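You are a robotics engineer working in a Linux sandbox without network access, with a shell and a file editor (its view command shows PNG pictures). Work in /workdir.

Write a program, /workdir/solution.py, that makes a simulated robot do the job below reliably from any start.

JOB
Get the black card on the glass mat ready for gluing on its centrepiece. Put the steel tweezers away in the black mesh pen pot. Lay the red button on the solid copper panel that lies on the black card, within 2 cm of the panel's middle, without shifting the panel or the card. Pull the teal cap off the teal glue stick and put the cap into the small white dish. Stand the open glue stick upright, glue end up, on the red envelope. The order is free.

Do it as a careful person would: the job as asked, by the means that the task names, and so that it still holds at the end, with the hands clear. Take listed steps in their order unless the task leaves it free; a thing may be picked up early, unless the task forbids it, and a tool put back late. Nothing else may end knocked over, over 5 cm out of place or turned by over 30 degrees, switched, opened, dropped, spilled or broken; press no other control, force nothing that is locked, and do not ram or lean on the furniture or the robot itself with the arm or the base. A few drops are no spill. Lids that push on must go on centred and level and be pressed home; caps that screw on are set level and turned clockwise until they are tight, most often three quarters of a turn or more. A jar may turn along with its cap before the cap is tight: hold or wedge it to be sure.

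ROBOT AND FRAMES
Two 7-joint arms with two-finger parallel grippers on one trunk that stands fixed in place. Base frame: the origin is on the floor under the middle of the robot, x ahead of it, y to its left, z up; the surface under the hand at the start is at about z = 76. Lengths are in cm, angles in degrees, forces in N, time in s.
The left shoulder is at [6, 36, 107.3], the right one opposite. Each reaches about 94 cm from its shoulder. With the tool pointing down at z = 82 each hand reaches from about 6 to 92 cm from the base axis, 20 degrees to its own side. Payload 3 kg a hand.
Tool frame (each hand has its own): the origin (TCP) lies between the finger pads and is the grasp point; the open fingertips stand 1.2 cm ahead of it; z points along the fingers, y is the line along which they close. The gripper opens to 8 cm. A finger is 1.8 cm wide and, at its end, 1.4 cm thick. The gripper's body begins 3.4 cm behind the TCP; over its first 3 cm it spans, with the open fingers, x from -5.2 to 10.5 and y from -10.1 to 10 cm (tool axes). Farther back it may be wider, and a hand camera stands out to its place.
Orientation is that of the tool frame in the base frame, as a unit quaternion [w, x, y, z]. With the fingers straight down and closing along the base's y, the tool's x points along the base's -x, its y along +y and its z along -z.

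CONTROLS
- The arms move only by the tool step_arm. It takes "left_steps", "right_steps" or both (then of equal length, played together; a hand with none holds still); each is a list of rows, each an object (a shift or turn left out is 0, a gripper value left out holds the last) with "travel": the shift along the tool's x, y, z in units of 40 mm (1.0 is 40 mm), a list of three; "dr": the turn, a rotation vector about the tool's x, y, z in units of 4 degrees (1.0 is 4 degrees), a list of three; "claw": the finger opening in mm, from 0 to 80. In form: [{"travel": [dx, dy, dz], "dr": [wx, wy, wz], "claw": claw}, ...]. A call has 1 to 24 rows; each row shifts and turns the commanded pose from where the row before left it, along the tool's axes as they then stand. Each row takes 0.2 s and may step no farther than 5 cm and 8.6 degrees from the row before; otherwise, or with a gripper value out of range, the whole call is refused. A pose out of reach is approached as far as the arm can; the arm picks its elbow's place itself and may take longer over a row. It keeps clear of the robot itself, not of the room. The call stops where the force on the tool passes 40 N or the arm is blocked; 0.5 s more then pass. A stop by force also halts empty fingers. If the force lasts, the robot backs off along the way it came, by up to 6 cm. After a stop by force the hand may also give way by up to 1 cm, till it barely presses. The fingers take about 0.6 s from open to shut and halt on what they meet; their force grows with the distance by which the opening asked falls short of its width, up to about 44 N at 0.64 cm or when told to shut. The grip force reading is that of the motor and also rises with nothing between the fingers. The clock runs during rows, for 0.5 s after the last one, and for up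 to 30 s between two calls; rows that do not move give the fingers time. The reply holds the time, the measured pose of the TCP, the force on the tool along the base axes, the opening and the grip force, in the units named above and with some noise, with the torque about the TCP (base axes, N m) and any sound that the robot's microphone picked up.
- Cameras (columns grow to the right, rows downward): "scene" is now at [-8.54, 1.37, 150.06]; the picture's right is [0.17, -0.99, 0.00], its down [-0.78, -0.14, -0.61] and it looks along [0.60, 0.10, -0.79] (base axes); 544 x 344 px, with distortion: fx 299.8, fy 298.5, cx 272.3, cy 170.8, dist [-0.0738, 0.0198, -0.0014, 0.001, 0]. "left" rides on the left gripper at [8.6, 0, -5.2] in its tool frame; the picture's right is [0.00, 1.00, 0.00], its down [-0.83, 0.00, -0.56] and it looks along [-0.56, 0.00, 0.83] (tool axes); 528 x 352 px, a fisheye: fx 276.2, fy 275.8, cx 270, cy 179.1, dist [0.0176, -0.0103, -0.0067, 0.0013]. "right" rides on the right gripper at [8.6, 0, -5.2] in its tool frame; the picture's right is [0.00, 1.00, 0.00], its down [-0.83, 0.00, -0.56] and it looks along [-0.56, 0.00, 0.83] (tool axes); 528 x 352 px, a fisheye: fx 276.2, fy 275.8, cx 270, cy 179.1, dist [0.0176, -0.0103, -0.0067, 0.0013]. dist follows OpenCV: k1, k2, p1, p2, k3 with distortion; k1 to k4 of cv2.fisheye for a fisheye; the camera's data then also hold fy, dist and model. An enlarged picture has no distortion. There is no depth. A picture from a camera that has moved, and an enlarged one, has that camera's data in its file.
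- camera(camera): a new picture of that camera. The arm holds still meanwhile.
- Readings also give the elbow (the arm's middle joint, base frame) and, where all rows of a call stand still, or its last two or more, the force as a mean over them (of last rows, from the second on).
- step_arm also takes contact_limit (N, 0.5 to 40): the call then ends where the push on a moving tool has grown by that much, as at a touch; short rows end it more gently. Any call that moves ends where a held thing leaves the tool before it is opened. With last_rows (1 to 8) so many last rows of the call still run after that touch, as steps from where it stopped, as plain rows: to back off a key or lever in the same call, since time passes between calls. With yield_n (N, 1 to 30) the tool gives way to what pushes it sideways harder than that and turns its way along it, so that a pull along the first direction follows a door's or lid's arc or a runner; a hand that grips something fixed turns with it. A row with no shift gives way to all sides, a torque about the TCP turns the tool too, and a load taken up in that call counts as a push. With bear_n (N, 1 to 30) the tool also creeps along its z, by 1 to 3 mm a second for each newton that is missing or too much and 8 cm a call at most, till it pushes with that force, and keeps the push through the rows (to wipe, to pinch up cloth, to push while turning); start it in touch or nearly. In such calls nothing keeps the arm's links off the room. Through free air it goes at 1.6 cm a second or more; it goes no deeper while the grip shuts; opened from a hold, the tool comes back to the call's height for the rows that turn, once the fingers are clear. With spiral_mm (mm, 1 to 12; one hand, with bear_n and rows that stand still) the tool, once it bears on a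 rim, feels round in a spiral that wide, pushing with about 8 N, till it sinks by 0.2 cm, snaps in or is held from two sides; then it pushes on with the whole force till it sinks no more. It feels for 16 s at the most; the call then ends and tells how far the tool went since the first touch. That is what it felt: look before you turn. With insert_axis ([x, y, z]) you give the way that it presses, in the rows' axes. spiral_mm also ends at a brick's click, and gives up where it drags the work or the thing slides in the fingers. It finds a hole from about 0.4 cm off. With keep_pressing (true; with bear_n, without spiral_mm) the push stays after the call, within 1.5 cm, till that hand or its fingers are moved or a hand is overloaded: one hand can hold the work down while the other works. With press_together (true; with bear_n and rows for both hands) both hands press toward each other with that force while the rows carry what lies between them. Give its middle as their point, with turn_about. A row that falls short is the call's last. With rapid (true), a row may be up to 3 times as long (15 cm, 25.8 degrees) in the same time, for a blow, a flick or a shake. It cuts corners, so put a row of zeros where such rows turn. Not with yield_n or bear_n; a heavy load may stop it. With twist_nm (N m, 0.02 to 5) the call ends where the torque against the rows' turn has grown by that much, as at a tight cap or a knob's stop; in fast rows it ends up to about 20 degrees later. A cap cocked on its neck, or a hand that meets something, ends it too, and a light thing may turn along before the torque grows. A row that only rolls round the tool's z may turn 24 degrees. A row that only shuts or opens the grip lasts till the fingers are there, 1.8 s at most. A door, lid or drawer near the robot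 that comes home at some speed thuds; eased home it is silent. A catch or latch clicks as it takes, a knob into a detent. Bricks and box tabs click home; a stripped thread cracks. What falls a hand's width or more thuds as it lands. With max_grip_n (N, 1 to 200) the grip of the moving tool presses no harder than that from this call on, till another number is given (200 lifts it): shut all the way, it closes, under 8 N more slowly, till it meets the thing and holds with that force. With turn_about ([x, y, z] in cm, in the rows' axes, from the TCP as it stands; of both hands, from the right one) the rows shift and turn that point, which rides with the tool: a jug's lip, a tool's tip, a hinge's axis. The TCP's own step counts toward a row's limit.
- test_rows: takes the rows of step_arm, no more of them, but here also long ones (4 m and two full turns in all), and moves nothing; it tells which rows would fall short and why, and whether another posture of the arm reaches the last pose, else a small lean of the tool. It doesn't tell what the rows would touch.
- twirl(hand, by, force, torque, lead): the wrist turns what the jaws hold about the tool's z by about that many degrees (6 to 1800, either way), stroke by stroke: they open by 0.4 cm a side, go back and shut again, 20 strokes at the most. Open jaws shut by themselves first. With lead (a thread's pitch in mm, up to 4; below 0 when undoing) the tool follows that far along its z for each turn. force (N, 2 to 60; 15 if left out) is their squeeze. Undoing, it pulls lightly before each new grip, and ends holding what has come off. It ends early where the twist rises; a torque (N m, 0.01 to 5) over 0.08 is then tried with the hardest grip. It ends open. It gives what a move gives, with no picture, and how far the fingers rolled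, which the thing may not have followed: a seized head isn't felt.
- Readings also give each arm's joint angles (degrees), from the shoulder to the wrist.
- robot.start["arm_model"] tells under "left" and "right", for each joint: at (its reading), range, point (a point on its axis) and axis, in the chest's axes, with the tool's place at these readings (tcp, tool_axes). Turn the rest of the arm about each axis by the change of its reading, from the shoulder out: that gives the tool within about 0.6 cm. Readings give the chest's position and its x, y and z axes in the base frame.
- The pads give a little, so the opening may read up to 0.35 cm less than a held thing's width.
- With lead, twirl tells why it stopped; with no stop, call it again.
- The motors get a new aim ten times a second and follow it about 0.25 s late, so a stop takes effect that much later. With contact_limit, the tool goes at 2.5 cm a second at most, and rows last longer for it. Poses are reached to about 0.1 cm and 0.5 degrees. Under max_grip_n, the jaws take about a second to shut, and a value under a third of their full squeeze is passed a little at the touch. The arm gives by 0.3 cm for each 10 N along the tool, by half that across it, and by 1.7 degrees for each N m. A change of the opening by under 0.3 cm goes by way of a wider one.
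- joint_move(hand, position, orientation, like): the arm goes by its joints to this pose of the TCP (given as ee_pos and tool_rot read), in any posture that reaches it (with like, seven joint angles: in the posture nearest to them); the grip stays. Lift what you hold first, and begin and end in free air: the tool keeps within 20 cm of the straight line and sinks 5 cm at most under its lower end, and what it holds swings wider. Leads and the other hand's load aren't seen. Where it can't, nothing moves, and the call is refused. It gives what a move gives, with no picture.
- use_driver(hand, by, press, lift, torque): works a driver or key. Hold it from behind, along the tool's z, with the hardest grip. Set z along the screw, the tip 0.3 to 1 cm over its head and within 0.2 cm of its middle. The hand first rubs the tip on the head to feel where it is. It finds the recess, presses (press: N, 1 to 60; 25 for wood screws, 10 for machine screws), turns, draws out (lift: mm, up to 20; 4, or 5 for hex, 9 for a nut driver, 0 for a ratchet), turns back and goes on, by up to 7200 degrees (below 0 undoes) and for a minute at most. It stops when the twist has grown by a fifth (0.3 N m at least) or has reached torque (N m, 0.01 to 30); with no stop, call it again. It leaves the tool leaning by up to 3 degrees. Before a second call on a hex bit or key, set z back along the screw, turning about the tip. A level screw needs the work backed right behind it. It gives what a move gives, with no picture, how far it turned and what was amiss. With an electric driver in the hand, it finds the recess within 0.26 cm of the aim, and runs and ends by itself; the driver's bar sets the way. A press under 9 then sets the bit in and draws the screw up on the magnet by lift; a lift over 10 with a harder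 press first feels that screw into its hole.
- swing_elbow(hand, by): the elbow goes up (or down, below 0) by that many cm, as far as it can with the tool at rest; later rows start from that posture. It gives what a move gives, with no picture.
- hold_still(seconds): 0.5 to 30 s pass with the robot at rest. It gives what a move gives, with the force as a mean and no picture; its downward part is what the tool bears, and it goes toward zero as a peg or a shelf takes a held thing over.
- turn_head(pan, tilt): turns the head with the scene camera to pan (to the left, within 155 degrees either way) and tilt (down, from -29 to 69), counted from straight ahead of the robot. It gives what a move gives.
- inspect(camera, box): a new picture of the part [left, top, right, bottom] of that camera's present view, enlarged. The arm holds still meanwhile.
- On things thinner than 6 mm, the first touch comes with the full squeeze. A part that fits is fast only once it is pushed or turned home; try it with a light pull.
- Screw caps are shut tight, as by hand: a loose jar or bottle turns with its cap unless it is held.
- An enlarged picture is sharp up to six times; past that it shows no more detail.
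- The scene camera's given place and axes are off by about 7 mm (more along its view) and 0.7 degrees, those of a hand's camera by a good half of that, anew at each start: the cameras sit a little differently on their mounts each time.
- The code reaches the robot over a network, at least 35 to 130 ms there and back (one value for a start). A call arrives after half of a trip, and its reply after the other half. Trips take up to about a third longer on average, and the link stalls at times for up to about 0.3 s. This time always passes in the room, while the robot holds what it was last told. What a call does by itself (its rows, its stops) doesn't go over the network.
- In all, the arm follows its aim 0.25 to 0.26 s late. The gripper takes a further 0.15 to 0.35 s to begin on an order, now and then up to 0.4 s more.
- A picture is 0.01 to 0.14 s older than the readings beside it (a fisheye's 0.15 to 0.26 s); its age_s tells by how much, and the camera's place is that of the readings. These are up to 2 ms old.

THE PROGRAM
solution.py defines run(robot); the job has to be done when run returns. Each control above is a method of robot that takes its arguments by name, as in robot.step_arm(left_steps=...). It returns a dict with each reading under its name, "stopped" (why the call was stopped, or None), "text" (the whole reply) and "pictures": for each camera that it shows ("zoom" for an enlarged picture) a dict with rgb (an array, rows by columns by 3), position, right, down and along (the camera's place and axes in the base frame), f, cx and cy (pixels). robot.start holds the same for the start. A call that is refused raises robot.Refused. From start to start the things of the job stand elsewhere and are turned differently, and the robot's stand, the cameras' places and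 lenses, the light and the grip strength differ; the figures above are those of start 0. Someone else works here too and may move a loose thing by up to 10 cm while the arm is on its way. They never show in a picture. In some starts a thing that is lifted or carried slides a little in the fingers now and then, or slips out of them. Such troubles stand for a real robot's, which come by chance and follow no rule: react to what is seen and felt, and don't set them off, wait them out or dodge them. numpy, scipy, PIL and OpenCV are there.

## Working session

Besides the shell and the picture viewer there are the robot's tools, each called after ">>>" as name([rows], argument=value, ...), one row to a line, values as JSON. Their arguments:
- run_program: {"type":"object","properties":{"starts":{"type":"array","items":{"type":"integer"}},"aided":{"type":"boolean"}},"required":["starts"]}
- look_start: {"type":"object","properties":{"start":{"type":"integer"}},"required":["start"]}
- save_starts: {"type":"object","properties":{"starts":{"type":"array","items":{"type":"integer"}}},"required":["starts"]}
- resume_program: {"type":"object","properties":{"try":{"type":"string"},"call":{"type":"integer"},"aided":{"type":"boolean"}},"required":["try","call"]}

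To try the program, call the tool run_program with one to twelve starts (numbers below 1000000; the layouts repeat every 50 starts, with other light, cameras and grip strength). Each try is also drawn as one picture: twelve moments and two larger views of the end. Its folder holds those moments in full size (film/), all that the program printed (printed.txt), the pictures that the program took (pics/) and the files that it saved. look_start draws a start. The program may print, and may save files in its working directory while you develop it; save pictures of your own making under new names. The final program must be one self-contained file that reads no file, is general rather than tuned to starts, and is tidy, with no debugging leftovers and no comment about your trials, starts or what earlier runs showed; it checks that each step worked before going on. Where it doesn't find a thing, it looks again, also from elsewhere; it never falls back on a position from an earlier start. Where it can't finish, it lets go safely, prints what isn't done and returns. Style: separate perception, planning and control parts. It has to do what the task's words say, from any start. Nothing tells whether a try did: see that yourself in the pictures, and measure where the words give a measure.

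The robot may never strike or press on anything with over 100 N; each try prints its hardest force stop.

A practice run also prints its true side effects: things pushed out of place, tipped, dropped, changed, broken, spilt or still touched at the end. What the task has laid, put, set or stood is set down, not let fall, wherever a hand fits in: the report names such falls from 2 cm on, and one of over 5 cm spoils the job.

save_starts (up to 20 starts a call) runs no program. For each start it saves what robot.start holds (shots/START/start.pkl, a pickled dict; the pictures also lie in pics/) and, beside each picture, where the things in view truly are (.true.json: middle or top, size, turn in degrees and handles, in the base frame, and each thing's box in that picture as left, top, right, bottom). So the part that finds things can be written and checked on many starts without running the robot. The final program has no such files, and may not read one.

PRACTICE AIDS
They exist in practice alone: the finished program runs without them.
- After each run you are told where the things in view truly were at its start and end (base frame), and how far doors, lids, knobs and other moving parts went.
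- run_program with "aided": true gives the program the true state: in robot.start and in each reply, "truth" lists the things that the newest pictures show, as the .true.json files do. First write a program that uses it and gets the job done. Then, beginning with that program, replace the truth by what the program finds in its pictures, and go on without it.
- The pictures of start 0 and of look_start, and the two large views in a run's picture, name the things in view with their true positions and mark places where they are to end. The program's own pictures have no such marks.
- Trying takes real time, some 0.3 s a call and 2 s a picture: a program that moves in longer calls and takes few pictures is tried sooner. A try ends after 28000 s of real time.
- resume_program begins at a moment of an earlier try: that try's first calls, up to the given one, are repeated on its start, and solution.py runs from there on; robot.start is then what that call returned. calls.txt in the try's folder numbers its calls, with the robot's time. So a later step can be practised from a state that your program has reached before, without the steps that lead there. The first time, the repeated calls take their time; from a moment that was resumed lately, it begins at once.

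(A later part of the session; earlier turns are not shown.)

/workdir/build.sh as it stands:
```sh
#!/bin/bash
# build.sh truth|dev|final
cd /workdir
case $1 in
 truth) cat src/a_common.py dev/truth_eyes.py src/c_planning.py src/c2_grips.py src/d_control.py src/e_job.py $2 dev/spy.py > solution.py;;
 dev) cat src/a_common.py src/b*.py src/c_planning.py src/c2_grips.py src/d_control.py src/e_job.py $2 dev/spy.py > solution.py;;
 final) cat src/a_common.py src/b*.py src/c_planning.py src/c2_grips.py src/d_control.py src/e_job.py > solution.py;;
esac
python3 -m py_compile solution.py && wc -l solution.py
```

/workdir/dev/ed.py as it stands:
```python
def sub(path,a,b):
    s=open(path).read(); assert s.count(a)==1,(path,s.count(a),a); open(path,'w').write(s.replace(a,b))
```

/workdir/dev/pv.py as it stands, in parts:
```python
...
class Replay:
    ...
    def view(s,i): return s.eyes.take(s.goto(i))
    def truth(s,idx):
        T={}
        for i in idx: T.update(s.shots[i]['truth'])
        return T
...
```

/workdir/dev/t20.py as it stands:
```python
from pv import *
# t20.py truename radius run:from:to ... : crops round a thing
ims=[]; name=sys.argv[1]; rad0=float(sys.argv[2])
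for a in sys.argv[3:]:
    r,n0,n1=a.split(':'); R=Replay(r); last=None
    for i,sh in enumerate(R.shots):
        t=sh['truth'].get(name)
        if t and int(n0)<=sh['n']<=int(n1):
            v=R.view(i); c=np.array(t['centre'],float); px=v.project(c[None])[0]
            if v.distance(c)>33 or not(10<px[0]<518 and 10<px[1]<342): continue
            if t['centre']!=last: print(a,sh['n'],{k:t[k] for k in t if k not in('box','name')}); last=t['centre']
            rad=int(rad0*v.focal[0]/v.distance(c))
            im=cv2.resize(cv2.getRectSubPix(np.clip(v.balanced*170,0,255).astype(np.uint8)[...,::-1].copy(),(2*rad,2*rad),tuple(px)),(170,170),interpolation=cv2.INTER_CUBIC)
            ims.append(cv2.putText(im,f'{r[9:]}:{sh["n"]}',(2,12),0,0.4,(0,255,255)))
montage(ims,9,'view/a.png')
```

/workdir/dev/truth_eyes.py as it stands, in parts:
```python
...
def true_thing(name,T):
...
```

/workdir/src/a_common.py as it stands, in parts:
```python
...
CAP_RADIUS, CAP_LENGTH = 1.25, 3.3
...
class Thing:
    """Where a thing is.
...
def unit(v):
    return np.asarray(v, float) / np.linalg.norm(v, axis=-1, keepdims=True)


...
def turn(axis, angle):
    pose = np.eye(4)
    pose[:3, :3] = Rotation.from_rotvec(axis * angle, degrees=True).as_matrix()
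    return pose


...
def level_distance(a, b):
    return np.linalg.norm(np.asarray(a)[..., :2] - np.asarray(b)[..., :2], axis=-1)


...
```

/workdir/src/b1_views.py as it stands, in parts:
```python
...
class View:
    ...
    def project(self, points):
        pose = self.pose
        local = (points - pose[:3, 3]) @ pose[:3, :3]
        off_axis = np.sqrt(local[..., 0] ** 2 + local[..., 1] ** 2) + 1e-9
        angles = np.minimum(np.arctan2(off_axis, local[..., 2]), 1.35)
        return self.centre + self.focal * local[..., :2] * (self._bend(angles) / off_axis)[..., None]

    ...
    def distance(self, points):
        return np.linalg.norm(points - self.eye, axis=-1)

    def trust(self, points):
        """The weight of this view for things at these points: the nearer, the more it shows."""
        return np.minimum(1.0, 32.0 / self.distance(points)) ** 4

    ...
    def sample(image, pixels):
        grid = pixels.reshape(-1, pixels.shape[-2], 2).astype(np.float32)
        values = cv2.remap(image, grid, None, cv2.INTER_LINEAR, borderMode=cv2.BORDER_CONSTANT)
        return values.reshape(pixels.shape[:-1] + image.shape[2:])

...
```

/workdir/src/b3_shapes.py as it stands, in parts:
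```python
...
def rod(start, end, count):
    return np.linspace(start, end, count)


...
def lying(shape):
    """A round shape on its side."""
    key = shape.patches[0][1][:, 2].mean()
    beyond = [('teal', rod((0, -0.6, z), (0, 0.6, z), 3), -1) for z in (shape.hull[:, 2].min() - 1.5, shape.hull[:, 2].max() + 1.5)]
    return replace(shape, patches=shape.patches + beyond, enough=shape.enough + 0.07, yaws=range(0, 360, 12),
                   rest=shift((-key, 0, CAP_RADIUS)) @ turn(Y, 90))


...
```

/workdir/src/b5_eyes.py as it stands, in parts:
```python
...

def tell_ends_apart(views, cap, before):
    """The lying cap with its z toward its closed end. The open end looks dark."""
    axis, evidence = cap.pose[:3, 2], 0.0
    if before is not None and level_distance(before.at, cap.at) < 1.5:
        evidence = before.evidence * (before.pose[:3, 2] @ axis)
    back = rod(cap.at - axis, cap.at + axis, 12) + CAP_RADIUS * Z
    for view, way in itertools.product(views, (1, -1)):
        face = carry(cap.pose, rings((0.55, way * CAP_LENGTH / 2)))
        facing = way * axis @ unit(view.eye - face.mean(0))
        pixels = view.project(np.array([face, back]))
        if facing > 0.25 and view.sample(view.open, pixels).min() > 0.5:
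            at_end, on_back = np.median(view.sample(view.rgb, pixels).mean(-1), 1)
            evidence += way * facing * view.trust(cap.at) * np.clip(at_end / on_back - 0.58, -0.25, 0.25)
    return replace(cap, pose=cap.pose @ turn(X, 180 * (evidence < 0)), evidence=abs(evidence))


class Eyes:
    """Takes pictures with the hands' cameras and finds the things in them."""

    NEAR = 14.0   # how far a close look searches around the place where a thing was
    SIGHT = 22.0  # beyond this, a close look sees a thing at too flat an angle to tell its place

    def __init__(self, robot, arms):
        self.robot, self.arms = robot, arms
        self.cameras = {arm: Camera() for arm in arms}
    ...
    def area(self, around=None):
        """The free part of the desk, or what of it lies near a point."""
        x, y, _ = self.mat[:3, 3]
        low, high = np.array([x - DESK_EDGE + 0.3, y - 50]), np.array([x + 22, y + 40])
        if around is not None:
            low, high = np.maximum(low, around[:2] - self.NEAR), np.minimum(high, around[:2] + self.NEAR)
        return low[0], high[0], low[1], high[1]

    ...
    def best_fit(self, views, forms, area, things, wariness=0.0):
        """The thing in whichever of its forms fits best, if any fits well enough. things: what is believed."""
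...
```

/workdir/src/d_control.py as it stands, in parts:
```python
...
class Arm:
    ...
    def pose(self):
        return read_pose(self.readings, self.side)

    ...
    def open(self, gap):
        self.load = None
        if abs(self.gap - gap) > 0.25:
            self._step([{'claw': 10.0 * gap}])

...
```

>>> run_program(starts=[15,16,17,19], aided=true)

```text
start 15: the program crashed; ended at 36 s after 21 calls; force stops 0; side effects: none; picture: runs/015_start15/film.png
truly, at the start (base frame, cm): steel craft tweezers middle [71.6, -12.1, 76.8], turned -122.0 degrees; pen pot middle [34.3, -8.4, 80.9], turned -154.0 degrees; button middle [38.7, 30.3, 76.2], turned -8.0 degrees; copper spacer panel middle [53.7, 9.5, 76.6], turned -93.0 degrees; glue stick middle [40.0, -18.0, 80.3], turned -90.0 degrees; small dish middle [49.8, -12.4, 77.7], turned 0.0 degrees; red envelope middle [25.8, 15.9, 76.0], turned -135.0 degrees; glue stick cap middle [40.0, -18.0, 84.1], turned -90.0 degrees; clear glue cap middle [67.7, 21.1, 78.1], turned -90.0 degrees; red gel pen cap middle [31.3, -10.4, 86.7], turned -154.0 degrees; black card panel middle [53.7, 9.7, 76.5], turned -94.0 degrees; yellow gel pen cap middle [30.9, -9.5, 86.8], turned -154.0 degrees; glass craft mat middle [64.1, 9.7, 76.2], turned -90.0 degrees; copper tree base middle [73.0, 16.0, 76.6], turned -63.0 degrees; red gel pen middle [33.9, -9.2, 82.3], turned -154.0 degrees; copper art deco frame middle [54.6, -0.4, 76.5], turned -95.0 degrees
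truly, at the end (base frame, cm): steel craft tweezers middle [71.6, -12.1, 76.8], turned -122.0 degrees; pen pot middle [34.3, -8.4, 80.9], turned -154.0 degrees; button middle [38.7, 30.3, 76.2], turned -8.0 degrees; copper spacer panel middle [53.7, 9.5, 76.6], turned -93.0 degrees; glue stick middle [40.0, -18.0, 80.3], turned -90.0 degrees; small dish middle [49.8, -12.4, 77.7], turned 0.0 degrees; red envelope middle [25.8, 15.9, 76.0], turned -135.0 degrees; glue stick cap middle [40.0, -18.0, 84.1], turned -90.0 degrees; red gel pen cap middle [31.3, -10.4, 86.7], turned -154.0 degrees; yellow gel pen cap middle [30.9, -9.5, 86.8], turned -154.0 degrees; red gel pen middle [33.9, -9.2, 82.3], turned -154.0 degrees; yellow gel pen middle [33.4, -8.2, 82.3], turned -154.0 degrees; copper art deco frame middle [54.6, -0.4, 76.5], turned -95.0 degrees; black card panel middle [53.7, 9.7, 76.5], turned -94.0 degrees; white background panel middle [56.5, -30.0, 76.0], turned -92.0 degrees; glass craft mat middle [64.1, 9.7, 76.2], turned -90.0 degrees
truly, parts that move: sliding press bed slides from 0 (shut) to 170 (open) mm: 0 at the start, 0 to 0 on the way, 0 at the end; press crank turns from 0 (shut) to 360 (open) degrees: 0 at the start, 0 to 0 on the way, 0 at the end; tweezer leg turns from 0 (shut) to 4 (open) degrees: -0 at the start, -0 to -0 on the way, -0 at the end
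cpu 20.1
Traceback (most recent call last):
  File "solution.py", line 2043, in run
    spy.job=job=Job(spy); job.work(); job.finish()
                          ~~~~~~~~^^
  File "solution.py", line 1926, in work
    self.survey()
    ~~~~~~~~~~~^^
  File "solution.py", line 1696, in survey
    found = self.eyes.survey(views, self.things, held, effort == 'guess') if self.eyes.calibrate(views) else {}
            ~~~~~~~~~~~~~~~~^^^^^^^^^^^^^^^^^^^^^^^^^^^^^^^^^^^^^^^^^^^^^
  File "solution.py", line 2033, in <lambda>
    Eyes.survey=lambda s,*a: report('survey',s0(s,*a)); Eyes.close_look=lambda s,*a: report('look',c0(s,*a))
                             ~~~~~~^^^^^^^^^^^^^^^^^^^
  File "solution.py", line 2025, in report
    t=T.get(_NAMES[n])
            ~~~~~~^^^
KeyError: 'mat'

start 16: the program crashed; ended at 38 s after 23 calls; force stops 0; side effects: none; picture: runs/015_start16/film.png
truly, at the start (base frame, cm): steel craft tweezers middle [71.6, -7.1, 76.8], turned -122.0 degrees; pen pot middle [29.5, -18.1, 80.9], turned 53.0 degrees; button middle [25.6, 29.9, 76.2], turned 54.0 degrees; copper spacer panel middle [53.7, 14.5, 76.6], turned -93.0 degrees; glue stick middle [40.0, -13.0, 80.3], turned -90.0 degrees; small dish middle [56.5, -8.9, 77.7], turned -133.0 degrees; red envelope middle [31.8, 19.2, 76.0], turned -11.0 degrees; glue stick cap middle [40.0, -13.0, 84.1], turned -90.0 degrees; yellow gel pen cap middle [32.1, -15.6, 86.8], turned 53.0 degrees; red gel pen cap middle [31.2, -14.9, 86.7], turned 53.0 degrees; black card panel middle [53.7, 14.7, 76.5], turned -94.0 degrees; copper art deco frame middle [54.6, 4.6, 76.5], turned -95.0 degrees; glass craft mat middle [64.1, 14.7, 76.2], turned -90.0 degrees; clear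 glue cap middle [67.7, 26.1, 78.1], turned -90.0 degrees; yellow gel pen middle [30.4, -17.9, 82.3], turned 53.0 degrees; red gel pen middle [29.5, -17.2, 82.3], turned 53.0 degrees
truly, at the end (base frame, cm): steel craft tweezers middle [71.6, -7.1, 76.8], turned -122.0 degrees; pen pot middle [29.5, -18.1, 80.9], turned 53.0 degrees; button middle [25.6, 29.9, 76.2], turned 54.0 degrees; copper spacer panel middle [53.7, 14.5, 76.6], turned -93.0 degrees; glue stick middle [40.0, -13.0, 80.3], turned -90.0 degrees; small dish middle [56.5, -8.9, 77.7], turned -133.0 degrees; red envelope middle [31.8, 19.2, 76.0], turned -11.0 degrees; glue stick cap middle [40.0, -13.0, 84.1], turned -90.0 degrees; yellow gel pen cap middle [32.1, -15.6, 86.8], turned 53.0 degrees; red gel pen cap middle [31.2, -14.9, 86.7], turned 53.0 degrees; yellow gel pen middle [30.4, -17.9, 82.3], turned 53.0 degrees; red gel pen middle [29.5, -17.2, 82.3], turned 53.0 degrees; copper art deco frame middle [54.6, 4.6, 76.5], turned -95.0 degrees; white background panel middle [56.5, -25.0, 76.0], turned -92.0 degrees; black card panel middle [53.7, 14.7, 76.5], turned -94.0 degrees; tweezer leg middle [71.8, -6.8, 77.1], turned to -0.0 degrees (shut 0.0, open 4.0)
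truly, parts that move: sliding press bed slides from 0 (shut) to 170 (open) mm: 0 at the start, 0 to 0 on the way, 0 at the end; press crank turns from 0 (shut) to 360 (open) degrees: 0 at the start, 0 to 0 on the way, 0 at the end; tweezer leg turns from 0 (shut) to 4 (open) degrees: -0 at the start, -0 to -0 on the way, -0 at the end
cpu 19.6
Traceback (most recent call last):
  File "solution.py", line 2043, in run
    spy.job=job=Job(spy); job.work(); job.finish()
                          ~~~~~~~~^^
  File "solution.py", line 1926, in work
    self.survey()
    ~~~~~~~~~~~^^
  File "solution.py", line 1696, in survey
    found = self.eyes.survey(views, self.things, held, effort == 'guess') if self.eyes.calibrate(views) else {}
            ~~~~~~~~~~~~~~~~^^^^^^^^^^^^^^^^^^^^^^^^^^^^^^^^^^^^^^^^^^^^^
  File "solution.py", line 2033, in <lambda>
    Eyes.survey=lambda s,*a: report('survey',s0(s,*a)); Eyes.close_look=lambda s,*a: report('look',c0(s,*a))
                             ~~~~~~^^^^^^^^^^^^^^^^^^^
  File "solution.py", line 2025, in report
    t=T.get(_NAMES[n])
            ~~~~~~^^^
KeyError: 'mat'

start 17: the program crashed; ended at 37 s after 21 calls; force stops 0; side effects: none; picture: runs/015_start17/film.png
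truly, at the start (base frame, cm): steel craft tweezers middle [86.6, -12.2, 76.8], turned -122.0 degrees; pen pot middle [38.2, -16.4, 80.9], turned 162.0 degrees; button middle [57.7, 23.4, 76.2], turned -178.0 degrees; copper spacer panel middle [68.7, 9.5, 76.6], turned -93.0 degrees; glue stick middle [55.0, -18.0, 80.3], turned -90.0 degrees; small dish middle [69.6, -15.2, 77.7], turned 34.0 degrees; red envelope middle [46.0, 35.4, 76.0], turned -133.0 degrees; glue stick cap middle [55.0, -18.0, 84.1], turned -90.0 degrees; red gel pen cap middle [34.6, -15.8, 86.7], turned 162.0 degrees; yellow gel pen cap middle [35.0, -14.8, 86.8], turned 162.0 degrees; red gel pen middle [37.3, -16.7, 82.3], turned 162.0 degrees; yellow gel pen middle [37.7, -15.7, 82.3], turned 162.0 degrees; black card panel middle [68.7, 9.7, 76.5], turned -94.0 degrees
truly, at the end (base frame, cm): pen pot middle [38.2, -16.4, 80.9], turned 162.0 degrees; button middle [57.7, 23.4, 76.2], turned -178.0 degrees; copper spacer panel middle [68.7, 9.5, 76.6], turned -93.0 degrees; glue stick middle [55.0, -18.0, 80.3], turned -90.0 degrees; small dish middle [69.6, -15.2, 77.7], turned 34.0 degrees; red envelope middle [46.0, 35.4, 76.0], turned -133.0 degrees; yellow gel pen cap middle [35.0, -14.8, 86.8], turned 162.0 degrees; red gel pen cap middle [34.6, -15.8, 86.7], turned 162.0 degrees; glue stick cap middle [55.0, -18.0, 84.1], turned -90.0 degrees; yellow gel pen middle [37.7, -15.7, 82.3], turned 162.0 degrees; red gel pen middle [37.3, -16.7, 82.3], turned 162.0 degrees; copper art deco frame middle [69.6, -0.4, 76.5], turned -95.0 degrees; black card panel middle [68.7, 9.7, 76.5], turned -94.0 degrees; white background panel middle [71.5, -30.0, 76.0], turned -92.0 degrees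; glass craft mat middle [79.1, 9.7, 76.2], turned -90.0 degrees; ruler middle [61.5, 82.0, 76.1], turned -89.0 degrees
truly, parts that move: tweezer leg turns from 0 (shut) to 4 (open) degrees: -0 at the start, -0 to -0 on the way, -0 at the end
cpu 24.1
Traceback (most recent call last):
  File "solution.py", line 2043, in run
    spy.job=job=Job(spy); job.work(); job.finish()
                          ~~~~~~~~^^
  File "solution.py", line 1926, in work
    self.survey()
    ~~~~~~~~~~~^^
  File "solution.py", line 1696, in survey
    found = self.eyes.survey(views, self.things, held, effort == 'guess') if self.eyes.calibrate(views) else {}
            ~~~~~~~~~~~~~~~~^^^^^^^^^^^^^^^^^^^^^^^^^^^^^^^^^^^^^^^^^^^^^
  File "solution.py", line 2033, in <lambda>
    Eyes.survey=lambda s,*a: report('survey',s0(s,*a)); Eyes.close_look=lambda s,*a: report('look',c0(s,*a))
                             ~~~~~~^^^^^^^^^^^^^^^^^^^
  File "solution.py", line 2025, in report
    t=T.get(_NAMES[n])
            ~~~~~~^^^
KeyError: 'mat'

start 19: the program crashed; ended at 36 s after 21 calls; force stops 0; side effects: none; picture: runs/015_start19/film.png
truly, at the start (base frame, cm): steel craft tweezers middle [71.6, -7.2, 76.8], turned -122.0 degrees; pen pot middle [32.8, -22.4, 80.9], turned 135.0 degrees; button middle [35.6, 35.6, 76.2], turned -1.0 degrees; copper spacer panel middle [53.7, 14.5, 76.6], turned -93.0 degrees; glue stick middle [40.0, -13.0, 80.3], turned -90.0 degrees; small dish middle [57.3, -7.2, 77.7], turned 102.0 degrees; red envelope middle [28.9, 22.2, 76.0], turned 54.0 degrees; glue stick cap middle [40.0, -13.0, 84.1], turned -90.0 degrees; yellow gel pen cap middle [30.7, -19.5, 86.8], turned 135.0 degrees; red gel pen cap middle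 [29.9, -20.2, 86.7], turned 135.0 degrees; yellow gel pen middle [32.7, -21.5, 82.3], turned 135.0 degrees; red gel pen middle [31.9, -22.3, 82.3], turned 135.0 degrees; short lamp head middle [65.8, -22.5, 133.6], turned to 0.0 degrees (shut -60.0, open 60.0); clear glue cap middle [67.7, 26.1, 78.1], turned -90.0 degrees; glass craft mat middle [64.1, 14.7, 76.2], turned -90.0 degrees; white background panel middle [56.5, -25.0, 76.0], turned -92.0 degrees
truly, at the end (base frame, cm): steel craft tweezers middle [71.6, -7.2, 76.8], turned -122.0 degrees; pen pot middle [32.8, -22.4, 80.9], turned 135.0 degrees; button middle [35.6, 35.6, 76.2], turned -1.0 degrees; copper spacer panel middle [53.7, 14.5, 76.6], turned -93.0 degrees; glue stick middle [40.0, -13.0, 80.3], turned -90.0 degrees; small dish middle [57.3, -7.2, 77.7], turned 102.0 degrees; red envelope middle [28.9, 22.2, 76.0], turned 54.0 degrees; glue stick cap middle [40.0, -13.0, 84.1], turned -90.0 degrees; yellow gel pen cap middle [30.7, -19.5, 86.8], turned 135.0 degrees; red gel pen cap middle [29.9, -20.2, 86.7], turned 135.0 degrees; yellow gel pen middle [32.7, -21.5, 82.3], turned 135.0 degrees; red gel pen middle [31.9, -22.3, 82.3], turned 135.0 degrees; copper art deco frame middle [54.6, 4.6, 76.5], turned -95.0 degrees; white background panel middle [56.5, -25.0, 76.0], turned -92.0 degrees; black card panel middle [53.7, 14.7, 76.5], turned -94.0 degrees; tweezer leg middle [71.8, -6.8, 77.1], turned to -0.0 degrees (shut 0.0, open 4.0)
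truly, parts that move: short lamp head turns from -60 (shut) to 60 (open) degrees: 0 at the start, 0 to 0 on the way, 0 at the end; sliding press bed slides from 0 (shut) to 170 (open) mm: 0 at the start, 0 to 0 on the way, 0 at the end; press crank turns from 0 (shut) to 360 (open) degrees: 0 at the start, 0 to 0 on the way, 0 at the end; tweezer leg turns from 0 (shut) to 4 (open) degrees: -0 at the start, -0 to -0 on the way, -0 at the end
cpu 20.1
Traceback (most recent call last):
  File "solution.py", line 2043, in run
    spy.job=job=Job(spy); job.work(); job.finish()
                          ~~~~~~~~^^
  File "solution.py", line 1926, in work
    self.survey()
    ~~~~~~~~~~~^^
  File "solution.py", line 1696, in survey
    found = self.eyes.survey(views, self.things, held, effort == 'guess') if self.eyes.calibrate(views) else {}
            ~~~~~~~~~~~~~~~~^^^^^^^^^^^^^^^^^^^^^^^^^^^^^^^^^^^^^^^^^^^^^
  File "solution.py", line 2033, in <lambda>
    Eyes.survey=lambda s,*a: report('survey',s0(s,*a)); Eyes.close_look=lambda s,*a: report('look',c0(s,*a))
                             ~~~~~~^^^^^^^^^^^^^^^^^^^
  File "solution.py", line 2025, in report
    t=T.get(_NAMES[n])
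            ~~~~~~^^^
KeyError: 'mat'
```

```bash
cd /workdir && sed -i "s/t=T.get(_NAMES\[n\])$/t=T.get(_NAMES.get(n))/" dev/spy.py && grep -n "_NAMES.get" dev/spy.py && ./build.sh dev dev/drops.py && rm -rf runs/015_*/shots.pkl
```

```text
47:            t=T.get(_NAMES.get(n))
2048 solution.py
```

>>> run_program(starts=[15,16,17], aided=true)

```text
start 15: the program ran to its end; ended at 574 s after 249 calls; force stops 0; side effects: none; picture: runs/016_start15/film.png
truly, at the start (base frame, cm): steel craft tweezers middle [71.6, -12.1, 76.8], turned -122.0 degrees; pen pot middle [34.3, -8.4, 80.9], turned -154.0 degrees; button middle [38.7, 30.3, 76.2], turned -8.0 degrees; copper spacer panel middle [53.7, 9.5, 76.6], turned -93.0 degrees; glue stick middle [40.0, -18.0, 80.3], turned -90.0 degrees; small dish middle [49.8, -12.4, 77.7], turned 0.0 degrees; red envelope middle [25.8, 15.9, 76.0], turned -135.0 degrees; glue stick cap middle [40.0, -18.0, 84.1], turned -90.0 degrees; clear glue cap middle [67.7, 21.1, 78.1], turned -90.0 degrees; red gel pen cap middle [31.3, -10.4, 86.7], turned -154.0 degrees; black card panel middle [53.7, 9.7, 76.5], turned -94.0 degrees; yellow gel pen cap middle [30.9, -9.5, 86.8], turned -154.0 degrees; glass craft mat middle [64.1, 9.7, 76.2], turned -90.0 degrees; copper tree base middle [73.0, 16.0, 76.6], turned -63.0 degrees; red gel pen middle [33.9, -9.2, 82.3], turned -154.0 degrees; copper art deco frame middle [54.6, -0.4, 76.5], turned -95.0 degrees
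truly, at the end (base frame, cm): steel craft tweezers middle [31.8, -7.7, 82.2], turned 52.0 degrees; pen pot middle [34.3, -8.4, 80.9], turned -154.0 degrees; button middle [53.5, 9.4, 76.8], turned -53.0 degrees; copper spacer panel middle [53.6, 9.5, 76.6], turned -93.0 degrees; glue stick middle [25.8, 15.6, 80.4], turned -14.0 degrees; small dish middle [49.8, -12.4, 77.7], turned 0.0 degrees; red envelope middle [25.8, 15.9, 76.0], turned -136.0 degrees; craft glue bottle middle [37.7, -62.0, 77.5], turned -90.0 degrees; cream card base middle [52.5, -45.5, 76.0], turned -88.0 degrees; white insert paper middle [54.0, -65.5, 76.0]; sliding press bed middle [64.4, 60.0, 81.3], slid to 0.0 (shut 0.0, open 17.0); ruler middle [46.5, 82.0, 76.1], turned -89.0 degrees; press crank middle [72.0, 56.8, 85.1], turned to 0.0 degrees (shut 0.0, open 360.0); white background panel middle [56.5, -30.0, 76.0], turned -92.0 degrees; red mounting card middle [60.0, 76.5, 76.0], turned -96.0 degrees; kraft gift tag middle [65.5, -38.5, 76.0], turned -94.0 degrees
truly, parts that move: sliding press bed slides from 0 (shut) to 170 (open) mm: 0 at the start, 0 to 0 on the way, 0 at the end; press crank turns from 0 (shut) to 360 (open) degrees: 0 at the start, 0 to 0 on the way, 0 at the end; tweezer leg turns from 0 (shut) to 4 (open) degrees: -0 at the start, -0 to -0 on the way, -0 at the end
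[31] holding the button
[41] set the button down
!! forced slip of tweezers  [ 71.5 -12.1  81.6]
[55] setback: the tweezers slipped out of the fingers
[86] holding the tweezers
[115] set the tweezers down
[125] holding the stick
!! forced slip of stick capped [36.  20.1 83.5]
[128] setback: the stick slipped out of the fingers
[159] holding the stick
[173] pulled the cap off
[182] set the stick down
!! forced slip of cap  [ 49.8 -12.6  90.1]
[187] heard thud
[188] setback: the cap slipped out of the fingers
[218] holding the cap
[227] set the cap down
[249] done: the button on the middle of the copper panel
[249] done: the tweezers in the pen pot
[249] done: the open glue stick upright on the envelope
[249] done: the cap in the dish
cpu 155.6

start 16: the program ran to its end; ended at 886 s after 339 calls; force stops 0; side effects: glue stick/cap tipped; picture: runs/016_start16/film.png
truly, at the start (base frame, cm): steel craft tweezers middle [71.6, -7.1, 76.8], turned -122.0 degrees; pen pot middle [29.5, -18.1, 80.9], turned 53.0 degrees; button middle [25.6, 29.9, 76.2], turned 54.0 degrees; copper spacer panel middle [53.7, 14.5, 76.6], turned -93.0 degrees; glue stick middle [40.0, -13.0, 80.3], turned -90.0 degrees; small dish middle [56.5, -8.9, 77.7], turned -133.0 degrees; red envelope middle [31.8, 19.2, 76.0], turned -11.0 degrees; glue stick cap middle [40.0, -13.0, 84.1], turned -90.0 degrees; yellow gel pen cap middle [32.1, -15.6, 86.8], turned 53.0 degrees; red gel pen cap middle [31.2, -14.9, 86.7], turned 53.0 degrees; black card panel middle [53.7, 14.7, 76.5], turned -94.0 degrees; copper art deco frame middle [54.6, 4.6, 76.5], turned -95.0 degrees; glass craft mat middle [64.1, 14.7, 76.2], turned -90.0 degrees; clear glue cap middle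 [67.7, 26.1, 78.1], turned -90.0 degrees; yellow gel pen middle [30.4, -17.9, 82.3], turned 53.0 degrees; red gel pen middle [29.5, -17.2, 82.3], turned 53.0 degrees
truly, at the end (base frame, cm): steel craft tweezers middle [55.6, -9.1, 79.0], turned -92.0 degrees; pen pot middle [29.5, -18.1, 80.9], turned 53.0 degrees; button middle [53.8, 14.4, 76.8], turned 13.0 degrees; copper spacer panel middle [53.7, 14.5, 76.6], turned -93.0 degrees; glue stick middle [31.8, 19.2, 80.4], turned 150.0 degrees; small dish middle [56.5, -8.9, 77.7], turned -133.0 degrees; red envelope middle [31.8, 19.2, 76.0], turned -11.0 degrees; craft glue bottle middle [37.7, -57.0, 77.5], turned -90.0 degrees; white insert paper middle [54.0, -60.5, 76.0]; cream card base middle [52.5, -40.5, 76.0], turned -88.0 degrees; sliding press bed middle [64.4, 65.0, 81.3], slid to 0.0 (shut 0.0, open 17.0); press crank middle [72.0, 61.8, 85.1], turned to 0.0 degrees (shut 0.0, open 360.0); yellow gel pen middle [30.4, -17.9, 82.3], turned 53.0 degrees; yellow gel pen cap middle [32.1, -15.6, 86.8], turned 53.0 degrees; lid middle [73.0, -57.0, 81.5], turned -90.0 degrees; red gel pen middle [29.5, -17.2, 82.3], turned 53.0 degrees
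truly, parts that move: sliding press bed slides from 0 (shut) to 170 (open) mm: 0 at the start, 0 to 0 on the way, 0 at the end; press crank turns from 0 (shut) to 360 (open) degrees: 0 at the start, 0 to 0 on the way, 0 at the end; tweezer leg turns from 0 (shut) to 4 (open) degrees: -0 at the start, -0 to -0 on the way, -0 at the end
[25] REFUSED joint_move it found no way there; nothing moved
[29] things have changed on the way to the button; planning anew
[41] holding the button
!! forced slip of button  [42.4 23.8 85.8]
[43] heard thud
[44] setback: the button slipped out of the fingers
[76] holding the button
[86] set the button down
[98] holding the tweezers
!! forced slip of tweezers  [56.3 -9.4 85.3]
[100] heard thud
[101] setback: the tweezers slipped out of the fingers
[146] the tweezers is nowhere to be seen
!! forced slip of stick capped [ 39.9 -13.   83.6]
[156] setback: the stick slipped out of the fingers
[198] the tweezers is nowhere to be seen
[206] holding the stick
[218] pulled the cap off
[227] set the stick down
!! forced slip of cap  [45.4  4.4 92.8]
[232] heard thud
[233] setback: the cap slipped out of the fingers
[276] the tweezers is nowhere to be seen
[287] holding the cap
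[289] ~~ cap in left off [ 0.36 -0.01 -0.46] tilt 0
[291] ~~ cap in left off [ 0.3  -0.05 -0.43] tilt 0
[295] set the cap down
[337] the tweezers is nowhere to be seen
[339] done: the button on the middle of the copper panel
[339] NOT done: the tweezers in the pen pot
[339] done: the open glue stick upright on the envelope
[339] done: the cap in the dish
cpu 392.4

start 17: the program ran to its end; ended at 858 s after 354 calls; force stops 0; side effects: none; picture: runs/016_start17/film.png
truly, at the start (base frame, cm): steel craft tweezers middle [86.6, -12.2, 76.8], turned -122.0 degrees; pen pot middle [38.2, -16.4, 80.9], turned 162.0 degrees; button middle [57.7, 23.4, 76.2], turned -178.0 degrees; copper spacer panel middle [68.7, 9.5, 76.6], turned -93.0 degrees; glue stick middle [55.0, -18.0, 80.3], turned -90.0 degrees; small dish middle [69.6, -15.2, 77.7], turned 34.0 degrees; red envelope middle [46.0, 35.4, 76.0], turned -133.0 degrees; glue stick cap middle [55.0, -18.0, 84.1], turned -90.0 degrees; red gel pen cap middle [34.6, -15.8, 86.7], turned 162.0 degrees; yellow gel pen cap middle [35.0, -14.8, 86.8], turned 162.0 degrees; red gel pen middle [37.3, -16.7, 82.3], turned 162.0 degrees; yellow gel pen middle [37.7, -15.7, 82.3], turned 162.0 degrees; black card panel middle [68.7, 9.7, 76.5], turned -94.0 degrees
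truly, at the end (base frame, cm): steel craft tweezers middle [36.3, -18.5, 82.4], turned 62.0 degrees; pen pot middle [38.2, -16.4, 80.9], turned 162.0 degrees; button middle [68.6, 9.7, 76.8], turned 140.0 degrees; copper spacer panel middle [68.6, 9.5, 76.6], turned -93.0 degrees; glue stick middle [45.7, 35.8, 80.4], turned 80.0 degrees; small dish middle [69.6, -15.2, 77.7], turned 34.0 degrees; red envelope middle [46.0, 35.4, 76.0], turned -133.0 degrees; craft glue bottle middle [52.7, -62.0, 77.5], turned -90.0 degrees; tweezer leg middle [36.3, -18.2, 82.8], turned to -0.0 degrees (shut 0.0, open 4.0); red gel pen cap middle [34.7, -15.7, 86.7], turned 163.0 degrees; cream card base middle [67.5, -45.5, 76.0], turned -88.0 degrees; yellow gel pen cap middle [35.0, -14.8, 86.7], turned 162.0 degrees; red gel pen middle [37.4, -16.7, 82.2], turned 163.0 degrees; white insert paper middle [69.0, -65.5, 76.0]; yellow gel pen middle [37.7, -15.7, 82.3], turned 162.0 degrees; ruler middle [61.5, 82.0, 76.1], turned -89.0 degrees
truly, parts that move: tweezer leg turns from 0 (shut) to 4 (open) degrees: -0 at the start, -0 to 0.3 on the way, -0 at the end; sliding press bed slides from 0 (shut) to 170 (open) mm: 0 at the start, 0 to 0 on the way, 0 at the end; press crank turns from 0 (shut) to 360 (open) degrees: 0 at the start, 0 to 0 on the way, 0 at the end
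[31] holding the button
!! forced slip of button  [64.5 14.5 86.9]
[33] heard thud
[34] setback: the button slipped out of the fingers
[64] holding the button
[74] set the button down
!! forced slip of tweezers  [ 86.6 -11.9  81.5]
[92] setback: the tweezers slipped out of the fingers
[128] holding the tweezers
[156] set the tweezers down
!! forced slip of stick capped [ 55.  -17.9  79.3]
[168] setback: the stick slipped out of the fingers
[198] holding the stick
[214] pulled the cap off
[223] set the stick down
!! forced slip of cap  [ 67.5 -11.1  90.8]
[227] heard thud
[228] setback: the cap slipped out of the fingers
[258] things have changed on the way to the cap; planning anew
[263] things have changed on the way to the cap; planning anew
[266] things have changed on the way to the cap; planning anew
[273] holding the cap
[280] set the cap down
[286] things have changed on the way to the cap; planning anew
[290] things have changed on the way to the cap; planning anew
[293] things have changed on the way to the cap; planning anew
[297] things have changed on the way to the cap; planning anew
[301] things have changed on the way to the cap; planning anew
[301] setback: could not get lined up with the cap
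[306] things have changed on the way to the cap; planning anew
[311] things have changed on the way to the cap; planning anew
[321] holding the cap
[330] set the cap down
[354] done: the button on the middle of the copper panel
[354] done: the tweezers in the pen pot
[354] done: the open glue stick upright on the envelope
[354] done: the cap in the dish
cpu 232.7
```

```bash
cd /workdir && dev/py dev/t20.py "glue stick cap" 4 016_start17:250:330 016_start16:276:300 | cut -c1-150; grep -n -A3 "look_again" runs/016_start17/calls.log | awk -F'[:-]' '$1>1' | grep -E "^[0-9]+.(2[5-9][0-9]|3[0-2][0-9]) t=.*camera|locate teal 2" | sed -E 's/step_arm.*//; s/camera.*//' | tail -50 | paste - - | cut -c1-150
```

```text
016_start17:250:330 256 {'centre': [68.9, -14.6, 78.5], 'size': [2.5, 2.5, 3.3], 'yaw': 21.0, 'tilt': 90, 'foot_top_z': [76.8, 80.1]}
016_start17:250:330 280 {'centre': [52.9, 1.6, 77.2], 'size': [2.5, 2.5, 3.3], 'yaw': 0.0, 'tilt': 90, 'foot_top_z': [75.5, 78.8]}
016_start17:250:330 323 {'centre': [69.6, -15.2, 90.2], 'size': [2.5, 2.5, 3.3], 'yaw': 80.0, 'tilt': 10, 'foot_top_z': [88.3, 92.2]}
016_start17:250:330 325 {'centre': [69.5, -15.1, 81.2], 'size': [2.5, 2.5, 3.3], 'yaw': 80.0, 'tilt': 10, 'foot_top_z': [79.3, 83.1]}
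016_start17:250:330 330 {'centre': [69.5, -14.7, 78.9], 'size': [2.5, 2.5, 3.3], 'yaw': 81.0, 'tilt': 0, 'foot_top_z': [77.3, 80.6]}
016_start16:276:300 282 {'centre': [45.4, 4.5, 78.1], 'size': [2.5, 2.5, 3.3], 'yaw': -151.0, 'tilt': 0, 'foot_top_z': [76.5, 79.8]}
016_start16:276:300 289 {'centre': [56.4, -9.0, 90.6], 'size': [2.5, 2.5, 3.3], 'yaw': -121.0, 'tilt': 0, 'foot_top_z': [88.9, 92.2]}
016_start16:276:300 291 {'centre': [56.4, -9.0, 81.5], 'size': [2.5, 2.5, 3.3], 'yaw': -121.0, 'tilt': 0, 'foot_top_z': [79.8, 83.1]}
016_start16:276:300 295 {'centre': [58.0, -8.2, 78.5], 'size': [2.5, 2.5, 3.3], 'yaw': -94.0, 'tilt': 90, 'foot_top_z': [76.8, 80.1]}
361:256 t=637.4 	364-     locate teal 2.1 30 [ 68.83 -14.28  78.55] 0.77 / 0.65
366:258 t=644.5 	369-     locate teal 2.1 30 [ 69.03 -14.13  78.55] 0.59 / 0.65
372:261 t=648.9 	375-     locate teal 2.1 30 [ 68.83 -14.33  78.55] 0.77 / 0.65
377:263 t=654.9 	380-     locate teal 2.1 30 [ 69.03 -14.18  78.55] 0.60 / 0.65
383:266 t=659.4 	386-     locate teal 2.1 30 [ 68.83 -14.28  78.55] 0.78 / 0.65
388:268 t=662.5 	391-     locate teal 2.1 30 [ 68.93 -14.68  78.55] 0.80 / 0.65
393:270 t=668.6 	396-     locate teal 2.1 30 [ 68.63 -14.48  78.55] 0.58 / 0.65
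406:280 t=697.2 	409-     locate teal 2.1 30 [53.    1.44 77.25] 0.77 / 0.65
415:286 t=707.0 	418-     locate teal 2.1 30 [52.75  1.54 77.25] 0.69 / 0.65
422:290 t=715.5 	425-     locate teal 2.1 30 [53.    1.69 77.25] 0.72 / 0.65
428:293 t=722.9 	431-     locate teal 2.1 30 [53.15  1.49 77.25] 0.70 / 0.65
435:297 t=731.0 	438-     locate teal 2.1 30 [52.95  1.89 77.25] 0.71 / 0.65
442:301 t=739.1 	445-     locate teal 2.1 30 [53.15  1.49 77.25] 0.69 / 0.65
450:306 t=748.5 	453-     locate teal 2.1 30 [52.95  1.89 77.25] 0.71 / 0.65
458:311 t=757.4 	461-     locate teal 2.1 30 [53.15  1.49 77.25] 0.70 / 0.65
466:316 t=767.8 	469-     locate teal 2.1 30 [52.95  1.89 77.25] 0.71 / 0.65
471:318 t=773.8 	474-     locate teal 2.1 30 [52.95  1.79 77.25] 0.55 / 0.65
479:323 t=784.6 	484:325 t=790.5 
495-     locate teal 2.1 1 [ 69.46 -14.64  78.95] 0.78 / 0.58	
```

View /workdir/view/a.png

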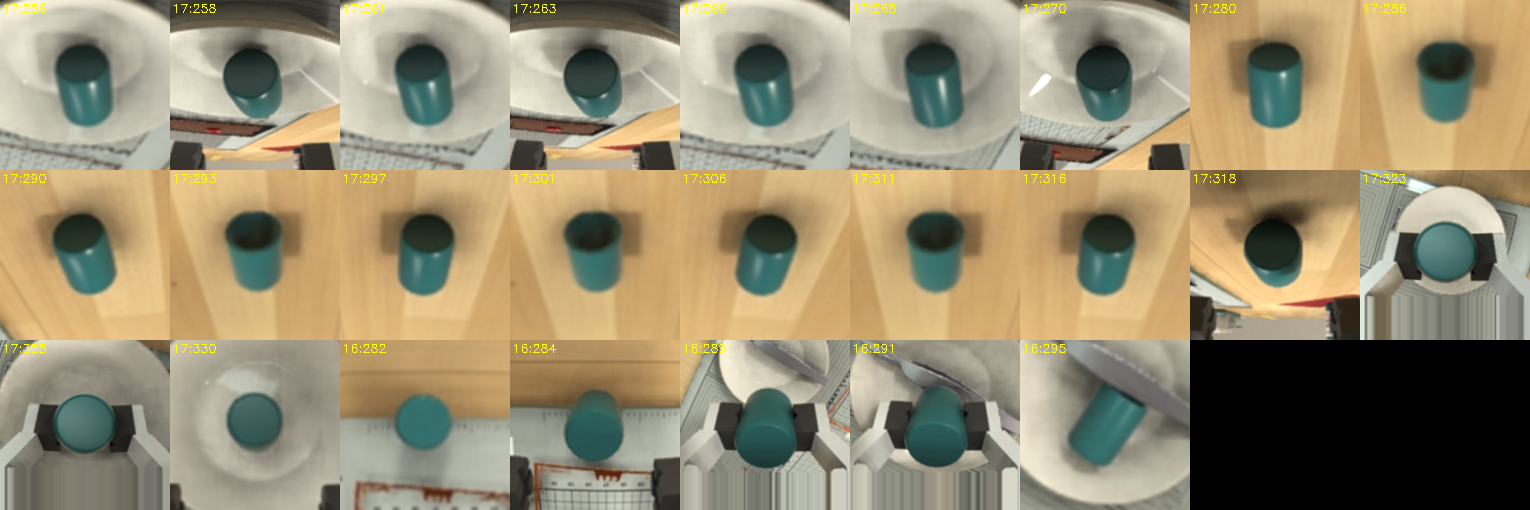

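```bash
cd /workdir && cat > dev/t27.py <<'E'
from pv import *
for r,n0,n1,cx,cy in [a.split(':') for a in sys.argv[1:]]:
    R=Replay(r); closed=unit([float(cx),float(cy),0])
    for i,sh in enumerate(R.shots):
        t=sh['truth'].get('glue stick cap')
        if not t or not int(n0)<=sh['n']<=int(n1) or sh['loads'] or t['tilt']<60: continue
        v=R.view(i); c=np.array(t['centre'],float); T=R.truth(range(i+1)); d=true_thing('dish',T)
        cap=R.eyes.best_fit([v],[Thing('cap',turn(Y,90))],R.eyes.area(c),{'dish':d},-0.12)
        if cap is None: continue
        axis=cap.pose[:3,2]; way=np.sign(axis@(v.eye-cap.at)); mid=cap.at+way*axis*CAP_LENGTH/2; facing=way*axis@unit(v.eye-mid); side=np.cross(axis,Z)
        if facing<0.25: continue
        b=lambda pts: float(np.median(v.sample(v.rgb,v.project(pts)[None]).mean(-1)))
        row=lambda h,w: rod(mid+h*Z-w*side,mid+h*Z+w*side,7)
        back=b(rod(cap.at-axis,cap.at+axis,12)+CAP_RADIUS*Z)
        print(r[-2:],sh['n'],'closed' if way*axis@closed>0 else 'OPEN  ','d%d f%.2f'%(v.distance(c),facing),np.array([b(row(h,0.4))/back for h in (-1.0,-0.8,-0.55,-0.3,0,0.3,0.55,0.8)]))
E
dev/py dev/t27.py 012_start0:135:160:-0.5:-0.85 013_start8:220:243:-0.4:0.9 013_start8:250:280:0:1 016_start17:228:272:-1:0 016_start17:279:320:-1:0 | sort -k3,3 -s; grep -E "^(256|280|286|290) " runs/016_start17/calls.log | cut -c1-100;  grep -E "^(255|279|285|289) " runs/016_start17/calls.log | cut -c1-150
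```

```text
t0 150 OPEN   d34 f0.58 [1.16 0.93 0.63 0.47 0.4  0.37 0.35 0.34]
t0 155 OPEN   d21 f0.33 [1.11 1.   0.75 0.57 0.48 0.44 0.41 0.37]
t0 157 OPEN   d12 f0.61 [0.65 0.58 0.53 0.48 0.44 0.4  0.38 0.56]
t8 232 OPEN   d31 f0.29 [0.24 0.22 0.21 0.24 0.37 0.63 0.87 0.99]
t8 237 OPEN   d30 f0.46 [0.25 0.24 0.21 0.19 0.19 0.17 0.22 0.43]
t8 240 OPEN   d22 f0.29 [0.26 0.26 0.24 0.21 0.17 0.18 0.29 0.65]
t8 242 OPEN   d13 f0.55 [0.36 0.32 0.3  0.27 0.27 0.25 0.2  0.19]
t8 254 OPEN   d20 f0.35 [0.96 0.71 0.4  0.32 0.31 0.27 0.24 0.23]
17 256 OPEN   d21 f0.77 [0.34 0.37 0.42 0.48 0.54 0.59 0.59 0.68]
17 261 OPEN   d21 f0.76 [0.35 0.37 0.41 0.47 0.55 0.59 0.61 0.69]
17 266 OPEN   d21 f0.77 [0.32 0.35 0.39 0.44 0.51 0.55 0.57 0.68]
17 268 OPEN   d21 f0.64 [0.55 0.35 0.37 0.41 0.48 0.54 0.58 0.61]
17 280 OPEN   d18 f0.58 [0.8  0.44 0.32 0.34 0.38 0.42 0.45 0.48]
17 311 OPEN   d21 f0.78 [0.45 0.43 0.42 0.38 0.33 0.3  0.28 0.49]
t8 220 closed d31 f0.50 [0.42 0.43 0.45 0.48 0.5  0.53 0.66 0.92]
t8 222 closed d38 f0.64 [0.41 0.43 0.46 0.48 0.52 0.59 0.73 0.92]
t8 225 closed d31 f0.39 [0.48 0.5  0.52 0.56 0.67 0.96 1.1  1.12]
t8 269 closed d29 f0.35 [1.12 0.9  0.72 0.68 0.71 0.75 0.77 0.79]
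t8 271 closed d38 f0.25 [1.34 1.2  1.09 1.03 0.98 0.98 0.98 0.98]
t8 274 closed d28 f0.35 [1.14 0.93 0.74 0.72 0.77 0.82 0.85 0.86]
17 248 closed d35 f0.28 [1.04 0.74 0.47 0.34 0.27 0.21 0.23 0.29]
17 286 closed d20 f0.77 [0.46 0.45 0.43 0.4  0.35 0.3  0.3  0.46]
17 290 closed d21 f0.78 [0.25 0.28 0.3  0.33 0.36 0.4  0.42 0.46]
17 293 closed d21 f0.77 [0.51 0.46 0.43 0.4  0.34 0.31 0.29 0.54]
17 297 closed d21 f0.79 [0.3  0.31 0.35 0.39 0.44 0.48 0.49 0.68]
17 301 closed d21 f0.78 [0.46 0.44 0.42 0.39 0.33 0.31 0.29 0.54]
17 306 closed d21 f0.78 [0.3  0.32 0.35 0.39 0.44 0.48 0.49 0.7 ]
17 316 closed d21 f0.78 [0.29 0.31 0.34 0.39 0.44 0.47 0.48 0.73]
256 t=637.4 camera home_in>look_again>close_look>take
280 t=697.2 camera set_down>look_again>close_look>take
286 t=707.0 camera home_in>look_again>close_look>take
290 t=715.5 camera home_in>look_again>close_look>take
255 t=637.4 joint_move travel><genexpr>>_swing>swing right [70.98, -21.7, 91.75] gap 3.71 F [-0.3, 0.5, -0.6] J [-2, 34, 9, 94, 28, 61, -117]  
279 t=697.2 step_arm set_down>back_off>retreat>move right [52.93, -0.36, 89.92] gap 3.23 F [0.4, -0.2, 0.1] J [19, 18, 17, 127, 30, 26, -81]  
285 t=707.0 joint_move travel><genexpr>>_swing>swing left [52.84, 8.82, 89.84] gap 4.6 F [0.5, -0.6, 0.1] J [16, 12, 11, 134, 54, 30, -108]  
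289 t=715.5 joint_move travel><genexpr>>_swing>swing right [51.38, -5.77, 89.86] gap 4.62 F [0.2, -0.1, -0.4] J [22, 12, 12, 136, 60, 22, -101]  
```

```bash
cd /workdir && cat > /tmp/e.py <<'E'
from ed import sub
f='src/b5_eyes.py'
s=open(f).read(); a=s.index('def tell_ends_apart'); b=s.index('class Eyes:')
s=s[:a]+'''def tell_ends_apart(views, cap, before):
    """The lying cap with its z toward its closed end. That end is lighter toward its top, the hollow one darker."""
    axis, evidence = cap.pose[:3, 2], 0.0
    if before is not None and level_distance(before.at, cap.at) < 1.5:
        evidence = before.evidence * (before.pose[:3, 2] @ axis)
    across = rod(-0.4 * np.cross(axis, Z), 0.4 * np.cross(axis, Z), 7)
    for view, way in itertools.product(views, (1, -1)):
        end = cap.at + way * axis * CAP_LENGTH / 2
        facing = way * axis @ unit(view.eye - end)
        pixels = view.project(np.array([end + across + 0.25 * Z, end + across - 0.55 * Z]))
        if facing > 0.33 and view.sample(view.open, pixels).min() > 0.5:
            upper, lower = np.median(view.sample(view.rgb, pixels).mean(-1), 1) + 1
            evidence += way * facing ** 2 * view.trust(cap.at) * np.clip(np.log(upper / lower) + 0.06, -0.3, 0.3)
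    return replace(cap, pose=cap.pose @ turn(X, 180 * (evidence < 0)), evidence=abs(evidence))


'''+s[b:]
open(f,'w').write(s)
sub('src/b3_shapes.py',"enough=shape.enough + 0.07, yaws","enough=max(shape.enough, 0.55), yaws")
E
dev/py /tmp/e.py; grep -h "locate teal 2.1 30" runs/01[2-6]*/calls.log | awk '{print $(NF-2)}' | sort -n | uniq -c | tr '\n' ' '; grep -h "locate teal 2.1 1 " runs/01[2-6]*/calls.log | awk '{print $(NF-2)}' | sort -n | uniq -c | tr '\n' ' ' | tr -s ' '
```

```text
      1 0.44       1 0.46       1 0.52       2 0.54       3 0.55       1 0.56       1 0.57       3 0.58       3 0.59       1 0.60       4 0.61       1 0.62       1 0.63       1 0.65       2 0.67       2 0.69       2 0.70       3 0.71       1 0.72       1 0.73       2 0.74       1 0.76       3 0.77       2 0.78       2 0.80       1 0.88  2 0.39 1 0.48 2 0.59 1 0.62 2 0.63 2 0.65 1 0.67 1 0.71 1 0.72 1 0.73 1 0.74 3 0.75 2 0.78 1 0.79 2 0.81 6 0.82 7 0.84 5 0.85 2 0.86 1 0.87 1 0.88 1 0.89 1 0.94 
```

```bash
cd /workdir && ./build.sh dev && df -h /workdir | tail -1 && du -sh runs
```

```text
2022 solution.py
/dev/vda        252G  2.4G   79G   3% /
933M	runs
```

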